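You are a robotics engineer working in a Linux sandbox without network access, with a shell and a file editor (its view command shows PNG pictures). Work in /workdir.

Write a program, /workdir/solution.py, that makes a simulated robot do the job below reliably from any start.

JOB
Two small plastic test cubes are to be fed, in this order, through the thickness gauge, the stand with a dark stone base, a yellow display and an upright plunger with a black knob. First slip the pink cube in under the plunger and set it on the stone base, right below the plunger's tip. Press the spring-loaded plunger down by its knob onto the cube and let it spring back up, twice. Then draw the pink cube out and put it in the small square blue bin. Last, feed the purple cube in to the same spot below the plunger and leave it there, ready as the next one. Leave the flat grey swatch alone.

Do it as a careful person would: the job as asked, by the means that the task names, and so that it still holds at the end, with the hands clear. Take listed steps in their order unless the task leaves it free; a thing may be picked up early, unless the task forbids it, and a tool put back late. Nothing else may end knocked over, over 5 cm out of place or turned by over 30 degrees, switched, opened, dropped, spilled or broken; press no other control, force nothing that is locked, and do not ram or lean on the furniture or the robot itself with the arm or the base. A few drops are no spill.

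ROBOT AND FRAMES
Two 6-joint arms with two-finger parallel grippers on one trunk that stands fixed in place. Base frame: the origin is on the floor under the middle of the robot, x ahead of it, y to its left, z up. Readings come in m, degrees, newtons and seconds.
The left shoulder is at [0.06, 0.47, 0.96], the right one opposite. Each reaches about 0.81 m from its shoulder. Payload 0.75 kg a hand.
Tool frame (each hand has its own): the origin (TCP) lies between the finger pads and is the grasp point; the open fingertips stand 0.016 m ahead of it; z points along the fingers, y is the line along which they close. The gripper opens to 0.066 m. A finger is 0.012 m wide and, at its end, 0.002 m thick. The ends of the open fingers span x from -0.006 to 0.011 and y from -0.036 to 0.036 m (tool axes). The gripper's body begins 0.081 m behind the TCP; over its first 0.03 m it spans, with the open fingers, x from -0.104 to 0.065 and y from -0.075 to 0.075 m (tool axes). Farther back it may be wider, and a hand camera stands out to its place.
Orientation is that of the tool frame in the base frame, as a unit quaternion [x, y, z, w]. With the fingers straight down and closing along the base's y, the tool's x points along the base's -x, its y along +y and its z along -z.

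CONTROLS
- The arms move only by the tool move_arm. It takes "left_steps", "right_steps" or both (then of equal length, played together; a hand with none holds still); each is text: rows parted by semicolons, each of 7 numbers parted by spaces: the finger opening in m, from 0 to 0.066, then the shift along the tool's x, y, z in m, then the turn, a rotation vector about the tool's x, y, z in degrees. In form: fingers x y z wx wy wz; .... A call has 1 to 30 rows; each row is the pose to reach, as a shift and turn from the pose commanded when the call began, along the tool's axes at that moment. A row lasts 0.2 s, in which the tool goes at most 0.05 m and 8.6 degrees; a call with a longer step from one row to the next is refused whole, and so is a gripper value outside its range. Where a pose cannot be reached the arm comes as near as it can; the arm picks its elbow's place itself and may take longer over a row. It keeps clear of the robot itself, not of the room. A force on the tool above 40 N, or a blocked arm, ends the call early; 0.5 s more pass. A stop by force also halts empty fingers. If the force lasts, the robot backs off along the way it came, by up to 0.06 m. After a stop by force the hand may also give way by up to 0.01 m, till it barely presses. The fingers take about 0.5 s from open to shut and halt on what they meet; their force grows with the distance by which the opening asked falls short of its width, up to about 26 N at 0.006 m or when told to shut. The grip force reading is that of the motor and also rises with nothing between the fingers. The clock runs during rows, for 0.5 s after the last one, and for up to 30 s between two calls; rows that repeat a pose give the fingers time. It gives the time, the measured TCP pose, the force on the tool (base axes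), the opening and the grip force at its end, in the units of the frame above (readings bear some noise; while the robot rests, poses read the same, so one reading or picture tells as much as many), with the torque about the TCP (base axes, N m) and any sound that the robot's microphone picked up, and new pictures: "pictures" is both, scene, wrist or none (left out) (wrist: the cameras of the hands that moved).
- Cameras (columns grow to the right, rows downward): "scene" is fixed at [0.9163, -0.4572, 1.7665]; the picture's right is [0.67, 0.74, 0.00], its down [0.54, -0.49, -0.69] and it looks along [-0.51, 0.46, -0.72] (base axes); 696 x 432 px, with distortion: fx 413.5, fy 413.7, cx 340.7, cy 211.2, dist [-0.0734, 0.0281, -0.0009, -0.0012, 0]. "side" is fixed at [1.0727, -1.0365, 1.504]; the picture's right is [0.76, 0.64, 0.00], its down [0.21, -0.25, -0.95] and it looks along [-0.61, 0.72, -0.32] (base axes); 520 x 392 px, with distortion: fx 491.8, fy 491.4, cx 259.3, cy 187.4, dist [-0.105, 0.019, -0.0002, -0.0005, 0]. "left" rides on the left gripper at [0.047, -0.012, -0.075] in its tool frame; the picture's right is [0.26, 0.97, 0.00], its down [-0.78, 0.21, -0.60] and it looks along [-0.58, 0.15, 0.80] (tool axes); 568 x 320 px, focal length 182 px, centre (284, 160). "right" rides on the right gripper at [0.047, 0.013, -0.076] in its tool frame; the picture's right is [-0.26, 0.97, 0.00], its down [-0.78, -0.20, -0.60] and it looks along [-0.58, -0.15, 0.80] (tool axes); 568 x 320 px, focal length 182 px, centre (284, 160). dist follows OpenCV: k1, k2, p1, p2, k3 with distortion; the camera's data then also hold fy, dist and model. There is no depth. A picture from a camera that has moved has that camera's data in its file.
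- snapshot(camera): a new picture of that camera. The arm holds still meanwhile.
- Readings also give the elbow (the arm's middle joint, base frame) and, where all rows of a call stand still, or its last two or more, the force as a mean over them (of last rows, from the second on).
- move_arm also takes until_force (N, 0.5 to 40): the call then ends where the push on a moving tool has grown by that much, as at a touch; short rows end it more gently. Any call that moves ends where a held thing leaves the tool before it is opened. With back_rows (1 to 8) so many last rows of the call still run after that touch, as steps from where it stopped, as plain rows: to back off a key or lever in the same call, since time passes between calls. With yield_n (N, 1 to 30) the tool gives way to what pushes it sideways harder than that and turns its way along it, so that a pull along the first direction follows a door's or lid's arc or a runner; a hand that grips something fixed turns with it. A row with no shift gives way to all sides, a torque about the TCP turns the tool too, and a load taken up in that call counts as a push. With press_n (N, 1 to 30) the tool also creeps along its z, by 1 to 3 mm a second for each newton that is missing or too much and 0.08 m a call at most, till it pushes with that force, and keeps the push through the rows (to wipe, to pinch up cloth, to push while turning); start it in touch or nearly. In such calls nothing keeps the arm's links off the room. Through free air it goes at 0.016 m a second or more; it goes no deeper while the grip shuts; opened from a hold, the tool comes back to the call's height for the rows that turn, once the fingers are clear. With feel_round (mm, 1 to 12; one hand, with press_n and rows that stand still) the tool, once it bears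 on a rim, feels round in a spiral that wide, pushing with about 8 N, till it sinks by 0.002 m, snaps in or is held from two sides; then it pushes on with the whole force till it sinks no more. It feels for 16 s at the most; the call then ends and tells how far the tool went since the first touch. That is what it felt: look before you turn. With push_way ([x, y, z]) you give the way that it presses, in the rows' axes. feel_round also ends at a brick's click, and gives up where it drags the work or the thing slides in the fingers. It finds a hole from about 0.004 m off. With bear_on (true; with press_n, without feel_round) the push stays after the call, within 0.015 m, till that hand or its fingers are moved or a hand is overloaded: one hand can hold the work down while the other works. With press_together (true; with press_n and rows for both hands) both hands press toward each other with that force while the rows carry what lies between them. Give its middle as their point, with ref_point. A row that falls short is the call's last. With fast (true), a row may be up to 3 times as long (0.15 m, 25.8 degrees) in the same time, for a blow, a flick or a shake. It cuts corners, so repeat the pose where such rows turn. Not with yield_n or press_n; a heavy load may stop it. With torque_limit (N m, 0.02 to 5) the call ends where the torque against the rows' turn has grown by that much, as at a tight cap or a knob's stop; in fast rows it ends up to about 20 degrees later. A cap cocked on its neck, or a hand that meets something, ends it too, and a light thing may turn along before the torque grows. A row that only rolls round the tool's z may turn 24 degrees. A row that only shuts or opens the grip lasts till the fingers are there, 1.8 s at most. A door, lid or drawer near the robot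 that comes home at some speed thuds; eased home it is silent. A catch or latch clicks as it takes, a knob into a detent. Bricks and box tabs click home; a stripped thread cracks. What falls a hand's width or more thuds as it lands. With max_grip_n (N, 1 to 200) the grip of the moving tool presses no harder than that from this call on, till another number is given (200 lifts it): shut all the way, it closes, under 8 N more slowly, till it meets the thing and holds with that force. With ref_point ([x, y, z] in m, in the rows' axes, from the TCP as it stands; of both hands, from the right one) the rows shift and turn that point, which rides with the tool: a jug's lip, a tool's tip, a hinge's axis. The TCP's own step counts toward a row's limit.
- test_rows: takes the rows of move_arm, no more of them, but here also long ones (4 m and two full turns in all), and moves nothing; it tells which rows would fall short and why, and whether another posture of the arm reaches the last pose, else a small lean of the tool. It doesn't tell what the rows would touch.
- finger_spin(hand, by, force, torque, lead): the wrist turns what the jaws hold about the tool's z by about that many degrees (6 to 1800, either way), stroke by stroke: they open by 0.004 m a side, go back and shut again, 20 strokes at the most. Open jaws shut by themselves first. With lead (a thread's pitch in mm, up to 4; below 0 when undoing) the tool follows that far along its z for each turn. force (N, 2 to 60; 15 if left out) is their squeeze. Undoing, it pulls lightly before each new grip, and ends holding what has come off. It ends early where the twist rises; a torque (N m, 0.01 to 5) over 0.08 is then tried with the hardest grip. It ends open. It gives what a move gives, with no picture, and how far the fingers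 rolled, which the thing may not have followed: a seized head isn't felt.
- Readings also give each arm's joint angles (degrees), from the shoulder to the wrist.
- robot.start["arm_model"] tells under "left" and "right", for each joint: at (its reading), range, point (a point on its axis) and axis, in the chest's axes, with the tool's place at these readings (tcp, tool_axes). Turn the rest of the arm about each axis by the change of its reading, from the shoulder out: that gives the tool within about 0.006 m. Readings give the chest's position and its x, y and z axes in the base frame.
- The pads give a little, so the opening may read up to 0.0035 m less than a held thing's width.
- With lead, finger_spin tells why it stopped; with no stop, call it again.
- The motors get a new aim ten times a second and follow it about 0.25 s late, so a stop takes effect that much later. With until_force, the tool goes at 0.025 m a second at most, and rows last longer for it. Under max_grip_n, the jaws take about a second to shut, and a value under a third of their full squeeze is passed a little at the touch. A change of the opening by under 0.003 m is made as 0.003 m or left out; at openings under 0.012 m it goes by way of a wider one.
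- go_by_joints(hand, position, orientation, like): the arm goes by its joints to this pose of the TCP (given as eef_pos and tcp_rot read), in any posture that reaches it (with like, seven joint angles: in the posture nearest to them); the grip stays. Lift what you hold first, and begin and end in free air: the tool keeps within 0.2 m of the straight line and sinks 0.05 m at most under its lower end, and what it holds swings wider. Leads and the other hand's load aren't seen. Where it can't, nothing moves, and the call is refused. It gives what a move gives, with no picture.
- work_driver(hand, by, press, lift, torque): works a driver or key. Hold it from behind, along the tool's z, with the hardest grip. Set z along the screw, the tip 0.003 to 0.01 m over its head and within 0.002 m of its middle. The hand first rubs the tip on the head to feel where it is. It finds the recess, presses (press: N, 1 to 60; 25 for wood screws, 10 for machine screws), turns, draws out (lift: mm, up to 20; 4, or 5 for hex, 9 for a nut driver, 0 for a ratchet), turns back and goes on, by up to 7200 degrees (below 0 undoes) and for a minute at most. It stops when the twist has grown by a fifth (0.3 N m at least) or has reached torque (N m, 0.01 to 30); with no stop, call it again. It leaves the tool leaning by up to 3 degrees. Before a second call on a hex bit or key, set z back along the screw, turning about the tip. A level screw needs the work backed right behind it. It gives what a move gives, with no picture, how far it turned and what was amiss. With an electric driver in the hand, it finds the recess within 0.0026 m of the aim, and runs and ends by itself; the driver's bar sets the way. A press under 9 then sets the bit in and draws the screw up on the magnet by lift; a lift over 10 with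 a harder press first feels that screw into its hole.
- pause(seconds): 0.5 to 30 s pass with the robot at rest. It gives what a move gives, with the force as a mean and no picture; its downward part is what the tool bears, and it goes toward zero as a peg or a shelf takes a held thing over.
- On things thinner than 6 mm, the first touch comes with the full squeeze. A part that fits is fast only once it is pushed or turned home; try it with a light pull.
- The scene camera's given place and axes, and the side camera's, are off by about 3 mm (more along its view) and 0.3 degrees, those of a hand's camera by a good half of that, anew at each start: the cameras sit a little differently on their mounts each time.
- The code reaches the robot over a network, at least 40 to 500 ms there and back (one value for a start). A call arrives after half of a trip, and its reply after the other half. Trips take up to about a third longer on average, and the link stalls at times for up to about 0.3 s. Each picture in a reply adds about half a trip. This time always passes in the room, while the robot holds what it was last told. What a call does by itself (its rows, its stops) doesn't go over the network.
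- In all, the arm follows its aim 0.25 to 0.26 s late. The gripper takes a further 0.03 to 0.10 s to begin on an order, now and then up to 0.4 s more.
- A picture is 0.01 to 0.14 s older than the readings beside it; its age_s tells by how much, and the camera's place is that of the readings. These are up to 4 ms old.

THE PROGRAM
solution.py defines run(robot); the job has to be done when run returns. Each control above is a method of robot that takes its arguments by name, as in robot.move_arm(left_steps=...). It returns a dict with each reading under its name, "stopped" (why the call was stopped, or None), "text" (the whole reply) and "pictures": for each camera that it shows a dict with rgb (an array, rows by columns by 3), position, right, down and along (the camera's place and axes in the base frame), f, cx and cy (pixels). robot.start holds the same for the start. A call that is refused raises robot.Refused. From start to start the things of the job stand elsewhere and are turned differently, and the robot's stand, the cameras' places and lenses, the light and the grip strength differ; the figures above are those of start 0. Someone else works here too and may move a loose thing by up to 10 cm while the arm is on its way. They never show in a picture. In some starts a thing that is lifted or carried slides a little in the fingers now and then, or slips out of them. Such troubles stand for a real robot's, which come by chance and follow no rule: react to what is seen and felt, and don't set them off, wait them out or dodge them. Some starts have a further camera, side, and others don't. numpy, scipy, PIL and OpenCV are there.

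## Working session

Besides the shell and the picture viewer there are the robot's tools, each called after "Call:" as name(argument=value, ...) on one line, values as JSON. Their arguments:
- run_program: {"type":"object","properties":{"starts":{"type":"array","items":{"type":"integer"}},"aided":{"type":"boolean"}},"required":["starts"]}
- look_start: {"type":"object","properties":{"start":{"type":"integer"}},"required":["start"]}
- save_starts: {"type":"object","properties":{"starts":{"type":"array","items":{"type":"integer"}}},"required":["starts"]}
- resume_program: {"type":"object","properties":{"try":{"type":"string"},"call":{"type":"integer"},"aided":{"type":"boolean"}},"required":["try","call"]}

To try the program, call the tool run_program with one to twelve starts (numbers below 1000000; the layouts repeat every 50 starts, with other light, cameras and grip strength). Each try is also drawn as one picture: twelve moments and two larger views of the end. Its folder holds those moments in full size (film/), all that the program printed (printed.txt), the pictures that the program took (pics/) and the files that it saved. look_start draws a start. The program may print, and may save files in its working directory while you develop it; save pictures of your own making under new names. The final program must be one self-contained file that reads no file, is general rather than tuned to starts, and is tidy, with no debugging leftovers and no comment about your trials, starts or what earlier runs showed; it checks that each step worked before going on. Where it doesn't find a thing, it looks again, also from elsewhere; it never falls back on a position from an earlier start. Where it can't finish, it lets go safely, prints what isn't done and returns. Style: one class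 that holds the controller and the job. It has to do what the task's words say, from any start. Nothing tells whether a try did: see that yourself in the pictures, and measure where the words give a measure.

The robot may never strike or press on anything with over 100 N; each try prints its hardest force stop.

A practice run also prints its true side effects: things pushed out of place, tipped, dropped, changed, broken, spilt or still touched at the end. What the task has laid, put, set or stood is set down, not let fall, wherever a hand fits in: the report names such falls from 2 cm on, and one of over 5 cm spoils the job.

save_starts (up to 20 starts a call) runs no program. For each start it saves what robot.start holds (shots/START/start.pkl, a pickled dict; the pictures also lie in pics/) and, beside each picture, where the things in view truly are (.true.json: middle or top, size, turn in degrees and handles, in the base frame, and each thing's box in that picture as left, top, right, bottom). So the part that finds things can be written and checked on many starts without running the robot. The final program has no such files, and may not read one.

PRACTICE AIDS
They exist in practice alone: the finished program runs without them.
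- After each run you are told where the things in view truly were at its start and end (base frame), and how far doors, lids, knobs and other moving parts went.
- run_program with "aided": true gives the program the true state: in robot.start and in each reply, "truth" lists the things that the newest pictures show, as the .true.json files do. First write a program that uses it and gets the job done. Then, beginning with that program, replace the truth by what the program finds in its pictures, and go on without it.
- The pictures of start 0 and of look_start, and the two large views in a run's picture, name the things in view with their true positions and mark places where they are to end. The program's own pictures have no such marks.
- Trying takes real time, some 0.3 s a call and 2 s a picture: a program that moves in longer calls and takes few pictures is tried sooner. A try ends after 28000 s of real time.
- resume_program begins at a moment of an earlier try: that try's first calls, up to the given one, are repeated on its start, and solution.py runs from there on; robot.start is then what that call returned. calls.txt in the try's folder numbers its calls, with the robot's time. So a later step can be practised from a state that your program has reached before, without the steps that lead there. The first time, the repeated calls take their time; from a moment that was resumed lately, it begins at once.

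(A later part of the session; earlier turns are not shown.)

```bash
cd /workdir && cat p_arm.py
```

```text
# --------------------------------------------------------------------- arm

# Joints: waist, shoulder, elbow, forearm roll, wrist pitch, wrist roll. The limits keep
# off the ends of the ranges, the stretched elbow and the straight wrist.
JOINTS_LOW = np.array([-120, -70, 30, -168, 13, -168]) * DEG
JOINTS_HIGH = np.array([120, 66, 150, 168, 120, 168]) * DEG
LEVERS = np.array([0.6, 0.6, 0.45, 0.1, 0.2, 0.04])
LINK_TO_TOOL = turn(1, np.pi / 2)
# How far the command leads a joint that moves down its range (first row) or up it.
USUAL_LAG = np.array([[-0.18, -1.8, -0.4, -0.15, -0.3, -0.2], [0.18, 0.1, 0.2, 0.15, 0.25, 0.2]]) * DEG
LAG_RANGE = np.array([0.4, 1.6, 0.8, 1.0, 0.8, 1.0]) * DEG


def arm_geometry(start, hand):
    model = start["arm_model"][hand]
    shoulder, elbow, wrist = np.array(model["point"])[[1, 3, 5]]
    upper = elbow - shoulder
    return SimpleNamespace(
        shoulder=shoulder + start["chest position"], upper=np.linalg.norm(upper),
        fore=np.linalg.norm(wrist - elbow), tool=np.linalg.norm(model["tcp"] - wrist),
        lean=np.arctan2(np.hypot(*upper[:2]) * np.sign(upper[0]), upper[2]) - model["at"][1] * DEG)


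def forward(arm, joints):
    """Tool pose, elbow and wrist centre for joint angles, or for a stack of them."""
    q = np.moveaxis(joints, -1, 0)
    waist = turn(2, q[0])
    forearm = waist @ turn(1, q[1] + q[2] - np.pi / 2)
    elbow = arm.shoulder + arm.upper * (waist @ turn(1, q[1] + arm.lean))[..., 2]
    wrist = elbow + arm.fore * forearm[..., 0]
    rotation = forearm @ turn(0, q[3]) @ turn(1, q[4]) @ turn(0, q[5]) @ LINK_TO_TOOL
    return frame(rotation, wrist + arm.tool * rotation[..., 2]), elbow, wrist


def inverse(arm, pose):
    """Joint angles for a tool pose, or a stack; beyond reach the elbow is all but straight."""
    x, y, z = np.moveaxis(pose[..., :3, 3] - arm.tool * pose[..., :3, 2] - arm.shoulder, -1, 0)
    waist, rise = np.arctan2(y, x), np.arctan2(z, np.hypot(x, y))
    span = np.clip(np.sqrt(x * x + y * y + z * z), 0.1, 0.992 * (arm.upper + arm.fore))
    shoulder = (np.pi / 2 - arm.lean - rise
                - np.arccos((arm.upper ** 2 + span ** 2 - arm.fore ** 2) / (2 * arm.upper * span)))
    dip = np.arccos((arm.fore ** 2 + span ** 2 - arm.upper ** 2) / (2 * arm.fore * span)) - rise
    rest = np.swapaxes(turn(2, waist) @ turn(1, dip), -1, -2) @ pose[..., :3, :3] @ LINK_TO_TOOL.T
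    return np.stack([waist, shoulder, dip + np.pi / 2 - shoulder,
                     np.arctan2(rest[..., 1, 0], -rest[..., 2, 0]), np.arccos(rest[..., 0, 0].clip(-1, 1)),
                     np.arctan2(rest[..., 0, 1], rest[..., 0, 2])], axis=-1)


def paced(arm, path):
    """A joint path resampled into rows of even, moderate speed."""
    moves = np.linalg.norm(np.diff(forward(arm, path)[0][:, :3, 3], axis=0), axis=1)
    turns = np.abs(np.diff(path, axis=0)) / (np.array([3, 3, 4, 8, 5, 8]) * DEG)
    clock = np.r_[0, np.cumsum(np.maximum(moves / 0.025, turns.max(axis=1)) + 1e-6)]
    ticks = np.linspace(0, clock[-1], int(clock[-1]) + 2)[1:]
    return np.stack([np.interp(ticks, clock, joint) for joint in path.T], axis=1)


def cheapest_walk(costs):
    """Indices of the cheapest walk through a lattice, from its first node to the end of its first axis."""
    to_go = np.full(costs.shape, np.inf)
    to_go[-1, 0, 0] = 0.0
    for _ in range(2 * sum(costs.shape)):
        to_go = np.minimum(to_go, minimum_filter(to_go, 3, mode="nearest") + costs)
    walk, steps = [np.zeros(3, int)], np.array(list(product((-1, 0, 1), repeat=3)))
    while to_go[tuple(walk[-1])] > 0:
        around = np.clip(walk[-1] + steps, 0, np.array(costs.shape) - 1)
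        walk.append(around[to_go[tuple(around.T)].argmin()])
    return tuple(np.transpose(walk))


def pointing(azimuth, pitch):
    """Tool rotation with the fingers `pitch` below level, closing along a level line."""
    return turn(2, azimuth) @ turn(1, pitch) @ LINK_TO_TOOL


def holding_at(rotation, tool_point, target):
    """Tool pose with this rotation that brings a point of the tool to the target."""
    return frame(rotation, target - rotation @ tool_point)


def level_ahead(pose):
    return unit(pose[..., :3, 2] * [1, 1, 0])


def skin(box, spacing):
    """Points spread over the edges of a box."""
    grids = [np.linspace(a, b, int(np.ceil((b - a) / spacing)) + 1) for a, b in zip(*box)]
    points = np.array(list(product(*grids)))
    return points[(np.isclose(points, box[0]) | np.isclose(points, box[1])).sum(axis=1) >= 2]


# A finger's cross-sections in the tool frame: z, then the range of x and of y from the pad.
FINGER = np.array([[-0.075, -0.028, 0.028, 0.009, 0.042], [-0.064, -0.028, 0.028, 0.009, 0.042],
                   [-0.058, -0.028, 0.028, 0.007, 0.027], [-0.048, -0.028, 0.028, 0.007, 0.027],
                   [-0.037, -0.023, 0.02, 0.006, 0.022], [0.016, -0.002, 0.009, 0.0, 0.002]])
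HAND_BODY = np.vstack([
    skin(([-0.035, -0.075, -0.095], [0.035, 0.075, -0.072]), 0.02),
    skin(([-0.04, -0.035, -0.165], [0.03, 0.035, -0.095]), 0.035),
    skin(([0.04, -0.026, -0.097], [0.065, 0.026, -0.078]), 0.011),
    placed(frame(turn(1, 25 * DEG), [-0.104, 0.0, -0.094]), skin(([0, -0.023, -0.024], [0.06, 0.023, 0]), 0.016)),
])


def finger_sections(opening, depths):
    """Tool-frame corners of the fingers' cross-sections: (finger, section, corner, xyz)."""
    x_low, x_high, y_low, y_high = (np.interp(depths, FINGER[:, 0], column) for column in FINGER.T[1:])
    corners = np.stack([np.c_[x, y + opening / 2, depths] for x in (x_low, x_high) for y in (y_low, y_high)], axis=1)
    return np.stack([corners, corners * [1, -1, 1]])


def hand_points(opening, held):
    """Tool-frame points on the hand, at one opening or several, and on the cube at pose `held` in it."""
    fingers = [finger_sections(width, np.linspace(-0.075, 0.016, 19)).reshape(-1, 3) for width in np.ravel(opening)]
    cube = [] if held is None else [placed(held, skin(CUBE_BOX, CUBE / 2))]
    return np.vstack([HAND_BODY, *fingers, *cube])


def bin_walls():
    inner = BIN_HALF - BIN_WALL
    return [box for a, b in ((-BIN_HALF, -inner), (inner, BIN_HALF))
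            for box in (([a, -BIN_HALF, 0], [b, BIN_HALF, BIN_HEIGHT]),
                        ([-BIN_HALF, a, 0], [BIN_HALF, b, BIN_HEIGHT]))]
```

```bash
cd /workdir && head -c 29000 p_job.py
```

```text
# --------------------------------------------------------------------- job

CUBES = ("pink", "purple")
TITLES = {"gauge": "the gauge", "bin": "the bin", "pink": "the pink cube", "purple": "the purple cube"}
WORK_MIDDLE = np.array([0.45, 0.0, BENCH])
# Room, in the gauge's frame, that is left to the other things on the bench.
KEEP_OUT = (([-0.07, 0.06, -0.1], [0.2, 0.3, -0.016]),
            ([0.195, -0.14, -0.1], [0.6, 0.3, 0.036]),
            ([0.27, 0.07, -0.1], [0.6, 0.6, 0.18]),
            ([0.18, 0.16, -0.1], [0.6, 0.6, 0.18]),
            ([0.09, 0.25, -0.1], [0.6, 0.6, 0.18]))
GRIP_POINT = np.array([0.005, 0.0, 0.0095])
PRESS_POINT = np.array([0.0085, 0.0, 0.0135])
WIDE, AJAR, NARROW, LOOSE, SHUT = 0.066, 0.042, 0.033, 0.028, 0.0
# Ways to grip: opening, the cube's place beside and ahead of the grip point, and cost.
GRIPS = ((AJAR, 0.0, 0.0, 0.0), (NARROW, 0.0, 0.0, 1.5), (WIDE, 0.017, 0.0, 4.0), (WIDE, -0.017, 0.0, 4.0),
         (NARROW, 0.0, 0.006, 5.0), (WIDE, 0.017, 0.006, 7.0), (WIDE, -0.017, 0.006, 7.0))
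STROKE = PLUNGER_GAP - CUBE
ON_SPOT = 0.004
ATTEMPTS = 7


def variances(*deviations):
    return np.diag(np.square(deviations))


def choices(*ranges):
    """All combinations of the values, as one array for each range."""
    return np.array(list(product(*ranges))).T


def degrees(*values):
    return np.array(values) * DEG


def line_of_approach(pose, stations):
    """Poses that lie (back, up) from a pose, or from each of a stack."""
    return np.stack([shifted(pose, up * UP - back * level_ahead(pose)) for back, up in stations], axis=-3)


def resting_pose(rotation, held, spot):
    """Tool pose in which the held cube touches down on an edge so as to rock onto `spot`."""
    corners = placed(held, skin(CUBE_BOX, CUBE)) @ np.swapaxes(rotation, -1, -2)
    centre = rotation @ held[:3, 3]
    drop = centre[..., 2] - corners[..., 2].min(axis=-1)
    edge = np.take_along_axis(corners, np.argsort(corners[..., 2])[..., :2, None], axis=-2).mean(axis=-2)
    lean = (centre - edge) * [1, 1, 0]
    rock = unit(lean) * (CUBE / 2 - np.linalg.norm(lean, axis=-1, keepdims=True))
    return frame(rotation, spot - rock + drop[..., None] * UP - centre)


def tilt_cost(rotations, held):
    """Cost of setting the held cube down askew; it must not roll onto another face."""
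    tilt = np.arccos((rotations @ held[:3, 2])[:, 2].clip(-1, 1))
    return np.where(tilt < 39 * DEG, tilt, np.inf)


class GaugeJob:
    """Controller and job. A step that goes wrong raises RuntimeError and is tried anew."""

    def __init__(self, robot):
        self.robot, self.reading = robot, robot.start
        self.arms = {hand: arm_geometry(robot.start, hand) for hand in HANDS}
        for index, (hand, arm) in enumerate(self.arms.items()):
            arm.command = self.read_pose(hand)
            arm.camera = np.linalg.inv(arm.command) @ make_view(robot.start["pictures"][hand]).pose
            arm.aim = inverse(arm, arm.command)
            arm.park = arm.aim - [np.sign(arm.shoulder[1]) * 20 * DEG, 0, 0, 0, 0, 0]
            arm.opening = robot.start[hand + "_gripper_width"]
            arm.lag, arm.rising = USUAL_LAG.copy(), np.ones(6, bool)
            arm.errors = np.zeros(9)  # offsets of the joints, then of the camera on its mount
            arm.states = slice(6 + 9 * index, 15 + 9 * index)
            arm.cube, arm.held = None, None  # name and tool-frame pose of the cube in the fingers
            arm.exit = None  # height to rise to and pose to go to, to get out of a tight place
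            arm.snags = []  # postures in which the arm was stopped
            arm.used, arm.parked, arm.calibrated = False, True, False
        self.fixed_cameras = [camera for camera in robot.start["pictures"] if camera not in HANDS]
        self.cov = variances(*np.zeros(6), *2 * (*degrees(0.8, 1, 1.2, 2.5, 2.5, 5), 0.002, 0.002, 0.002))
        self.things, self.doubts, self.first_places = {}, {}, {}
        self.seen, self.lost = set(), set(TITLES)
        self.presses, self.fed = 0, None

    # ---- where the hands are

    def read_pose(self, hand):
        return frame(Rotation.from_quat(self.reading[hand + "_tcp_rot"]).as_matrix(),
                     self.reading[hand + "_eef_pos"])

    def joints(self, hand):
        """True joint angles, as far as they are known."""
        arm = self.arms[hand]
        return inverse(arm, self.read_pose(hand)) + arm.errors[:6]

    def tool(self, hand):
        return forward(self.arms[hand], self.joints(hand))[0]

    def holder(self, name):
        return next((hand for hand, arm in self.arms.items() if arm.cube == name), None)

    def nearest_hands(self):
        """The hands, the one that is at work first."""
        return sorted(HANDS, key=lambda hand: self.arms[hand].parked)

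    # ---- moving

    def send(self, hand, aims, rest=1):
        """Play commanded joint angles as rows, then hold the last for `rest` rows."""
        arm, rows, last = self.arms[hand], [], self.arms[hand].aim
        for aim in aims:
            step = step_between(*forward(arm, np.array([last, aim]))[0])
            count = int(max(np.linalg.norm(step[:3]) / 0.04, np.linalg.norm(step[3:]) / (7 * DEG),
                            np.abs(aim - last).max() / (10 * DEG))) + 1
            rows += list(np.linspace(last, aim, count + 1)[1:])
            last = aim
        rows += [last] * rest
        for first in range(0, len(rows), 30):
            part = np.array(rows[first:first + 30])
            poses = forward(arm, part)[0]
            steps = [step_between(arm.command, pose) for pose in poses]
            text = "; ".join(" ".join(f"{value:.6f}" for value in (arm.opening, *step[:3], *step[3:] / DEG))
                             for step in steps)
            self.reading = self.robot.move_arm(**{hand + "_steps": text})
            arm.command, arm.aim = poses[-1], part[-1]
            if self.reading["stopped"]:
                arm.command = self.read_pose(hand)
                arm.aim = inverse(arm, arm.command)
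            if arm.cube and self.reading[hand + "_gripper_width"] < 0.6 * CUBE:
                name, arm.cube, arm.held = arm.cube, None, None
                self.note(name, self.tool(hand), BENCH, 0.02)
                self.lost.add(name)
                raise RuntimeError(f"{TITLES[name]} slipped out of the fingers")
            if self.reading["stopped"]:
                arm.snags.append(self.joints(hand))
                raise RuntimeError(self.reading["stopped"])

    def follow(self, hand, path):
        """Go through true joint angles, leading each joint by its friction."""
        arm, aims = self.arms[hand], []
        last, aim, moved = self.joints(hand), arm.aim, np.zeros(6, bool)
        for joints in path:
            moving = np.abs(joints - last) * LEVERS > 0.0003
            arm.rising = np.where(moving, joints > last, arm.rising)
            last, moved = np.where(moving, joints, last), moved | moving
            aim = np.where(moved, joints - arm.errors[:6] + np.where(arm.rising, arm.lag[1], arm.lag[0]), aim)
            aims.append(aim)
        self.send(hand, aims)
        lag = arm.aim - (self.joints(hand) - arm.errors[:6])
        for joint in np.flatnonzero(moved):
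            way = int(arm.rising[joint])
            arm.lag[way, joint] = USUAL_LAG[way, joint] + np.clip(
                lag[joint] - USUAL_LAG[way, joint], -LAG_RANGE[joint], LAG_RANGE[joint])

    def glide(self, hand, *poses, pace=0.008):
        """Take the tool along straight lines through the poses."""
        last, line = self.tool(hand), []
        for pose in poses:
            step = step_between(last, pose)
            count = int(max(np.linalg.norm(step[:3]), 0.15 * np.linalg.norm(step[3:])) / pace) + 1
            line += [nudged(last, step * share) for share in np.linspace(0, 1, count + 1)[1:]]
            last = pose
        self.follow(hand, inverse(self.arms[hand], np.array(line)))

    def settle(self, hand, pose, tolerance):
        """Glide to a pose and correct until the tool rests there."""
        for attempt in range(6):
            self.glide(hand, pose)
            miss = np.linalg.norm(self.tool(hand)[:3, 3] - pose[:3, 3])
            if miss < tolerance + 0.0003 * attempt:
                return
        if miss > tolerance + 0.004:
            self.arms[hand].snags.append(self.joints(hand))
            raise RuntimeError(f"the {hand} hand stays {miss * 1000:.0f} mm off its aim")

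    def push(self, hand, pose):
        """Move the command on by as much as the joints are short of a pose."""
        arm = self.arms[hand]
        self.send(hand, [arm.aim + inverse(arm, pose) - self.joints(hand)])

    def set_fingers(self, hand, opening):
        if opening != self.arms[hand].opening:
            self.arms[hand].opening = opening
            self.send(hand, [], rest=4)

    def withdraw(self, hand):
        """Leave a tight place by the way noted on going in."""
        arm = self.arms[hand]
        if arm.exit:
            (height, outside), tool = arm.exit, self.tool(hand)
            self.glide(hand, shifted(tool, max(height - tool[2, 3], 0.0) * UP), outside)
            arm.exit = None

    def obstacles(self, ignore):
        """(pose, box, whether things are set on it) for all that the arm has to keep off."""
        found = [(frame(), ([-2, -2, 0], [2, 2, BENCH]), True)]
        if "gauge" in self.things:
            found += [(self.things["gauge"], box, part == "stone")
                      for part, box in GAUGE_PARTS.items() if part not in ignore]
            found += [(self.first_places["gauge"], box, False) for box in KEEP_OUT]
        else:
            found.append((frame(position=WORK_MIDDLE), ([-0.1, -0.25, 0], [0.4, 0.25, 0.3]), False))
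        if "bin" in self.things and "bin" not in ignore:
            found += [(self.things["bin"], box, False) for box in bin_walls()]
        return found + [(self.things[name], CUBE_BOX, False) for name in CUBES
                        if name in self.things and name not in ignore and not self.holder(name)]

    def clearance(self, hand, joints, opening, held=None, ignore=(), landing=False):
        """Least distance of the arm from the things, for each row of joint angles.

        With `landing`, the fingertips and the cube may come down onto the bench and the stone.
        """
        arm = self.arms[hand]
        pose, elbow, wrist = forward(arm, joints)
        shell = hand_points(opening, held)
        share = np.linspace(0, 1, 11)[:, None]
        links = np.concatenate([wrist[:, None] + share * (elbow - wrist)[:, None],
                                elbow[:, None] + share[1:6] * (arm.shoulder - elbow)[:, None],
                                (wrist + 0.03 * pose[:, :3, 2])[:, None]], axis=1)
        points = np.concatenate([placed(pose, shell), links], axis=1)
        radius = np.r_[np.zeros(len(shell)), np.full(links.shape[1], 0.03)]
        tips = np.r_[shell[:, 2] > -0.025, np.zeros(links.shape[1], bool)]
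        room = np.full(len(joints), np.inf)
        for place, box, support in self.obstacles(ignore):
            inner = local(place, points)
            distance = box_distance(inner, box) - radius
            if support and landing:
                distance[tips & (inner[..., 2] > box[1][2] - 0.003)] = np.inf
            room = np.minimum(room, distance.min(axis=1))
        return room

    def choose(self, hands, ways, costs, opening, held=None, ignore=(), wanted=0.012, least=0.003):
        """The best hand and way, or None. A way is given by the tool poses that it passes."""
        best, lowest = None, np.inf
        for hand in hands:
            arm = self.arms[hand]
            joints = inverse(arm, ways)
            usable = np.flatnonzero(((joints > JOINTS_LOW) & (joints < JOINTS_HIGH)).all(axis=(1, 2)))
            joints = joints[usable]
            total = (costs[usable] + 0.8 * arm.parked + 0.3 * (hand != HANDS[0])
                     + np.abs(joints[:, 0] - self.joints(hand)) @ [0.3, 0.3, 0.3, 0.2, 0.2, 0.1]
                     + 0.12 * (24 - joints[..., 4].min(axis=1) / DEG).clip(0)
                     + np.interp(joints[..., 2].min(axis=1) / DEG, (30, 50, 62), (9.0, 0.7, 0.0)))
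            for snag in arm.snags:
                total += 2 * np.exp(-np.square((joints - snag) / (12 * DEG)).sum(axis=2)).max(axis=1)
            order = np.argsort(total)
            for batch in (order[k:k + 30] for k in range(0, len(order), 30)):
                if total[batch[0]] >= lowest:
                    break
                room = self.clearance(hand, joints[batch, -1], opening, held, ignore, True)
                batch, room = batch[room > least], room[room > least]
                if not len(batch):
                    continue
                for station in range(ways.shape[1] - 1):
                    room = np.minimum(room, self.clearance(hand, joints[batch, station], opening, held, ignore, True))
                final = np.where(room < least, np.inf, total[batch] + 500 * (wanted - room).clip(0))
                if final.min() < lowest:
                    index, lowest = usable[batch[final.argmin()]], final.min()
                    best = SimpleNamespace(hand=hand, index=index, poses=ways[index], cost=lowest,
                                           rotation=ways[index, -1, :3, :3])
        return best

    def travel(self, hand, goal):
        """Go to a pose, raising the shoulder and folding the elbow on the way so as to keep clear."""
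        arm = self.arms[hand]
        if arm.parked:
            self.unpark(hand)
        start, end = self.joints(hand), inverse(arm, goal)
        opening = max(arm.opening, self.reading[hand + "_gripper_width"])
        share, lift, fold = np.meshgrid(np.linspace(0, 1, int(np.abs(end - start) @ LEVERS / 0.04) + 2),
                                        np.arange(0, 33, 2) * DEG, np.arange(0, 61, 6) * DEG, indexing="ij")
        lattice = start + share[..., None] * (end - start)
        lattice[..., 1] -= lift + fold / 2
        lattice[..., 2] += fold
        room = self.clearance(hand, lattice.reshape(-1, 6), opening, arm.held).reshape(share.shape)
        costs = (1 + 3 * lift + 1.5 * fold + 1e4 * (lattice[..., 2] > 160 * DEG)
                 + np.interp(room, (-0.05, 0.0, 0.005, 0.015, 0.035), (1e4, 500, 60, 12, 0)))
        if arm.cube:  # carry it low and over the bench, in case it slips
            x, _, z = np.moveaxis(forward(arm, lattice)[0][..., :3, 3], -1, 0)
            costs += 20 * (z - BENCH).clip(0) + 200 * (min(x[0, 0, 0], x[-1, 0, 0]) - x).clip(0)
        path = paced(arm, lattice[cheapest_walk(costs)])
        if self.clearance(hand, path, opening, arm.held).min() < min(0.004, room[0, 0, 0], room[-1, 0, 0]) - 0.002:
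            arm.snags.append(end)
            raise RuntimeError(f"there is no clear path for the {hand} arm")
        self.follow(hand, path)

    def unpark(self, hand):
        """Bring an arm into the work space, once the other has left it."""
        for other in HANDS:
            self.park(other)
        arm = self.arms[hand]
        if not arm.used:
            pose = forward(arm, arm.park)[0]
            self.reading = self.robot.go_by_joints(
                hand=hand, position=pose[:3, 3].tolist(), like=self.reading[hand + "_joint angles"],
                orientation=Rotation.from_matrix(pose[:3, :3]).as_quat().tolist())
            arm.command, arm.aim, arm.used = pose, arm.park, True
        arm.parked = False

    def park(self, hand):
        arm = self.arms[hand]
        if not arm.parked:
            self.travel(hand, forward(arm, arm.park + arm.errors[:6])[0])
            arm.parked = True

    # ---- seeing

    def camera_pose(self, hand, joints_read, errors):
        arm = self.arms[hand]
        return forward(arm, joints_read + errors[:6])[0] @ shifted(arm.camera, errors[6:])

    def note(self, name, pose, floor, doubt):
        """Take up a new place of a thing, which stands upright at the height `floor`."""
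        rise = {"gauge": STONE_HEIGHT, "bin": 0.0}.get(name, CUBE / 2)
        self.things[name] = frame(turn(2, heading(pose)), np.r_[pose[:2, 3], floor + rise])
        self.first_places.setdefault(name, self.things[name])
        self.lost.discard(name)
        if name == "gauge":
            self.cov[:6], self.cov[:, :6] = 0.0, 0.0
            self.cov[:6, :6] = variances(doubt, doubt, 0.0007, 0.6 * DEG, 1.2 * DEG, 3 * doubt)
        else:
            self.doubts[name] = variances(doubt, doubt, 0.001, *degrees(0.7, 0.7, 6))

    def track_gauge(self, hand, view, joints_read):
        """Fit the gauge in a hand's picture; refine its pose and the arm's errors (Kalman filter)."""
        arm, gauge = self.arms[hand], self.things["gauge"]
        slopes = np.zeros((6, len(self.cov)))
        slopes[:, :6] = np.eye(6)
        slopes[:, arm.states] = np.stack([
            step_between(gauge, view.pose @ np.linalg.solve(
                self.camera_pose(hand, joints_read, arm.errors + 1e-6 * way), gauge)) / 1e-6
            for way in np.eye(9)], axis=1)
        expected = slopes @ self.cov @ slopes.T + variances(*[0.0004] * 3, *[0.1 * DEG] * 3)
        found = fit(view, "gauge", gauge, 2 * expected)
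        if not convincing(found, 0.15, 0.6):
            return False
        gain = self.cov @ slopes.T @ np.linalg.inv(expected + np.linalg.inv(found.information / 2 + np.eye(6)))
        update = gain @ found.change
        self.cov -= gain @ slopes @ self.cov
        self.cov = (self.cov + self.cov.T) / 2
        self.things["gauge"] = nudged(gauge, update[:6])
        for other in self.arms.values():
            other.errors += update[other.states]
        view.pose = self.camera_pose(hand, joints_read, arm.errors)
        return True

    def track(self, view, name):
        """Fit a cube or the bin near its known place and blend the fit in; gives the fit or None."""
        pose, doubt = self.things[name], self.doubts[name] + variances(0.0012, 0.0012, 0.0004, 0, 0, DEG)
        reach = np.linalg.norm(pose[:3, 3] - view.pose[:3, 3])
        camera = variances(*[np.hypot(view.slack[0], view.slack[1] * reach)] * 3, *[view.slack[1]] * 3)
        found = fit(view, name, pose, 2 * (doubt + camera))
        if not convincing(found, 0.35, 0.55):
            return None
        gain = doubt @ np.linalg.inv(doubt + camera + np.linalg.inv(found.information / 2 + np.eye(6)))
        self.things[name], self.doubts[name] = nudged(pose, gain @ found.change), doubt - gain @ doubt
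        self.lost.discard(name)
        return found

    def track_held(self, arm, view, tool):
        """Measure how the cube sits between the fingers; it takes a clearly better fit to believe in a slide."""
        snug = variances(0.0015, 0.0012, 0.0015, *degrees(2, 2.5, 2))
        slid = variances(0.004, 0.002, 0.004, *degrees(2, 7, 2))
        guesses = [(0.0, snug, 1.2)] + [(tilt, slid, 1 - 0.3 * abs(tilt)) for tilt in degrees(0, -15, 15, -30, 30)]
        best, most = None, 0.0
        for tilt, cov, trust in guesses:
            found = fit(view, arm.cube, tool @ nudged(arm.held, np.r_[0, 0, 0, 0, tilt, 0]), cov, 500)
            if convincing(found, 0.5, 0.55) and trust * found.merit > most:
                best, most = found, trust * found.merit
        if best:
            arm.held = np.linalg.inv(tool) @ best.pose
        return bool(best)

    def relocate(self, view, name, merit):
        """Search a picture for a cube or the bin, and take up a find that has more than this merit."""
        gauge = self.things.get("gauge")
        near = WORK_MIDDLE if gauge is None else gauge[:3, 3]
        floors = {BENCH: 0.45, near[2]: 0.12} if name in CUBES and gauge is not None else {BENCH: 0.45}
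        place = None
        for floor, radius in floors.items():
            found = search(view, name, floor, near, radius)
            if not found or found.merit <= merit:
                continue
            middle = found.pose[:3, 3]
            on_stone = gauge is not None and box_distance(local(gauge, middle) * [1, 1, 0], GAUGE_PARTS["stone"]) <= 0
            taken = any(np.linalg.norm(self.things[other][:3, 3] - middle) < 0.7 * CUBE
                        for other in set(view.solids) - {name, "gauge"})
            if on_stone == (floor > BENCH) and not taken and unit(view.pose[:3, 3] - middle)[2] > 0.17:
                place, merit = (found.pose, floor), found.merit
        if place:
            self.note(name, *place, 0.008)
            self.track(view, name)
        return bool(place)

    def survey(self, view, close):
        """Bring the things that no hand holds up to date; gives the names of those seen."""
        if "gauge" in self.lost:
            found = search(view, "gauge", BENCH, WORK_MIDDLE, 0.5)
            if found:
                self.note("gauge", found.pose, BENCH, 0.008)
        seen = set()
        for name in ("bin", *CUBES):
            if self.holder(name):
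                continue
            view.solids = {other: pose for other, pose in self.things.items()
                           if other not in self.lost and not self.holder(other)}
            found = self.track(view, name) if name not in self.lost else None
            sure = found and found.score > 0.85
            if sure or self.relocate(view, name, 1.2 * found.merit if found else 0.0) or found:
                seen.add(name)
            elif close and name not in self.lost:
                scan = edge_scan(view, name, self.things[name], 2)
                if scan and scan.share > 0.6 and colour_fill(view, name, scan) < 0.15:
                    self.lost.add(name)
        return seen

    def look(self, camera):
        """Take a picture and bring all things in it up to date; `self.seen` names them."""
        view = make_view(self.robot.snapshot(camera=camera)["pictures"][camera])
        if camera not in HANDS:
            self.seen = self.survey(view, close=False)
            return view
        arm, seen = self.arms[camera], set()
        joints_read = inverse(arm, view.pose @ np.linalg.inv(arm.camera))
        view.pose = self.camera_pose(camera, joints_read, arm.errors)
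        tool = forward(arm, joints_read + arm.errors[:6])[0]
        if arm.cube:
            if self.track_held(arm, view, tool):
                seen.add(arm.cube)
            blind_out(view, placed(tool @ arm.held, skin(CUBE_BOX, CUBE)))
        for finger in finger_sections(self.reading[camera + "_gripper_width"], FINGER[:, 0]):
            for first in range(len(FINGER) - 1):
                blind_out(view, placed(tool, finger[first:first + 2].reshape(-1, 3)))
        self.cov[arm.states, arm.states] += variances(*degrees(0.05, 0.07, 0.07, 0.15, 0.15, 0.2), *[0.0002] * 3)
        view.slack = (0.002, 0.5 * DEG) if arm.calibrated else (0.01, 4 * DEG)
        tracked = "gauge" not in self.lost and self.track_gauge(camera, view, joints_read)
        if not tracked:
            found = search(view, "gauge", BENCH, WORK_MIDDLE, 0.5)
            if found:
                self.note("gauge", found.pose, BENCH, 3 * view.slack[0])
                tracked = self.track_gauge(camera, view, joints_read)
        if tracked:
            view.slack = (0.001, 0.3 * DEG) if arm.calibrated else (0.003, 0.7 * DEG)
            seen.add("gauge")
        self.seen = seen | self.survey(view, close=arm.calibrated)
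        return view

    def look_at(self, hands, target, side=0.0, pitch=58 * DEG, distance=0.24):
        """Bring a hand's camera to a clear view of a point and look; None if no hand can."""
        azimuth, steeper, farther = choices(np.arange(-120, 121, 10) * DEG, np.arange(-30, 21, 10) * DEG,
                                            (0, 0.05, 0.1))
        rotations, sight = pointing(azimuth, pitch + steeper), unit(np.array([-0.38, 0.0, 0.92]))
        for hand in hands:
            arm = self.arms[hand]
            poses = frame(rotations, target - rotations @ arm.camera[:3, 3]
                          - (distance + farther[:, None]) * (rotations @ sight))
            radial = np.arctan2(*(target - arm.shoulder)[1::-1])
            costs = 3 * np.abs(azimuth - radial - side) + 2 * np.abs(steeper) + 6 * steeper ** 2 + 10 * farther
            choice = self.choose([hand], poses[:, None], costs, WIDE, arm.held, wanted=0.04, least=0.025)
            if choice:
                if not arm.cube and self.clearance(hand, self.joints(hand)[None], WIDE)[0] > 0.01:
                    arm.opening = WIDE
                self.travel(hand, choice.poses[0])
                return self.look(hand)
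        return None

    def views_of(self, hands, target, pitch, distance):
        """Look at a point from one side after another."""
        for side in degrees(0, 30, -30):
            view = self.look_at(hands, target, side, pitch, distance)
            if view:
                yield view

    def find(self, name):
        """Look, from more and more places, for a thing whose place isn't known."""
        for camera in self.fixed_cameras:
            if name in self.lost:
                self.look(camera)
        middle = self.things["gauge"][:3, 3] if "gauge" in self.things else WORK_MIDDLE
        last = [self.things[name][:3, 3]] if name in self.things else []
        around = [np.r_[middle[:2] + shift, BENCH] for shift in ((-0.08, -0.08), (0.05, -0.18), (-0.1, 0.08))]
        for hand in self.nearest_hands():
            for target, distance in [(place, 0.2) for place in last] + [(place, 0.3) for place in last + around]:
                if name in self.lost:
                    self.look_at([hand], target, pitch=(55 if distance < 0.3 else 75) * DEG, distance=distance)
            if name in self.lost:
                self.park(hand)
                for camera in self.fixed_cameras:
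                    self.look(camera)
        if name in self.lost:
            raise RuntimeError(f"{TITLES[name]} is nowhere to be seen")

    def sight_gauge(self, hand):
        """Look at the gauge from one side or another till it is seen."""
        target = placed(self.things["gauge"], [[-0.01, 0.0, 0.02]])[0]
        if not any("gauge" in self.seen for _ in self.views_of([hand], target, 58 * DEG, 0.24)):
            self.lost.add("gauge")
            raise RuntimeError("the gauge isn't where it was")

    def calibrate(self, hand):
        """Have an arm measure its errors on the gauge before it goes close to anything."""
        if not self.arms[hand].calibrated:
            self.sight_gauge(hand)
            for side in degrees(30, -30):
                self.look_at([hand], placed(self.things["gauge"], [[-0.01, 0.0, 0.04]])[0], side, 50 * DEG, 0.22)
            self.arms[hand].calibrated = True

    def still_at(self, name, before, tolerance):
        """Whether, for all that is known, a thing is within `tolerance` of the pose `before`."""
        now = self.things[name]
        turned = (heading(now) - heading(before) + np.pi / 4) % (np.pi / 2) - np.pi / 4
        return name not in self.lost and np.linalg.norm((now - before)[:3, 3]) < tolerance and abs(turned) < 7 * DEG

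    def unmoved(self, hand, name, tolerance):
        """Look, and tell whether a thing is seen within `tolerance` of where it was thought to be."""
        before = self.things[name]
        self.look(hand)
        return name in self.seen and self.still_at(name, before, tolerance)

    def inspect(self, hands, name):
        """Look at a cube or the bin from close by till it is seen."""
        for _ in range(2):
            self.find(name)
            target = self.things[name][:3, 3] + 0.01 * UP
            for _ in self.views_of(hands, target, (70 if name == "bin" else 50) * DEG, 0.19):
                if name in self.seen:
                    return
                if name in self.lost:
                    break
            self.lost.add(name)
        raise RuntimeError(f"{TITLES[name]} can't be seen from close by")

    # ---- taking cubes and setting them down

    def on_stone(self, cube):
        return local(self.things["gauge"], cube[:3, 3])[2] > -0.005

    def grasp_poses(self, rotation, point, cube):
        """Tool poses before, near and at a cube, which comes to lie at that point of the tool."""
        stations = ((0.074, 0.015), (0.05, 0.01), (0.027, 0.006), (0, 0)) if self.on_stone(cube) else (
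            (0.053, 0.053), (0.035, 0.035), (0.02, 0.02), (0, 0))
        return line_of_approach(holding_at(rotation, point, cube[:3, 3]), stations)

    def grasp_way(self, hands, name, cube, rough=False):
        """The best way to take a cube at that pose by two of its faces, or None.

        A rough way may be steep, askew or off centre; the closing fingers then turn or drag the cube.
        """
        pitches = degrees(22, 19, 25, 30, 36, 45) if self.on_stone(cube) else degrees(35, 39, 44, 50, 57)
        face, skew, pitch = choices(np.arange(4) * np.pi / 2, np.arange(-44, 45, 4) * DEG,
                                    np.r_[pitches,
```

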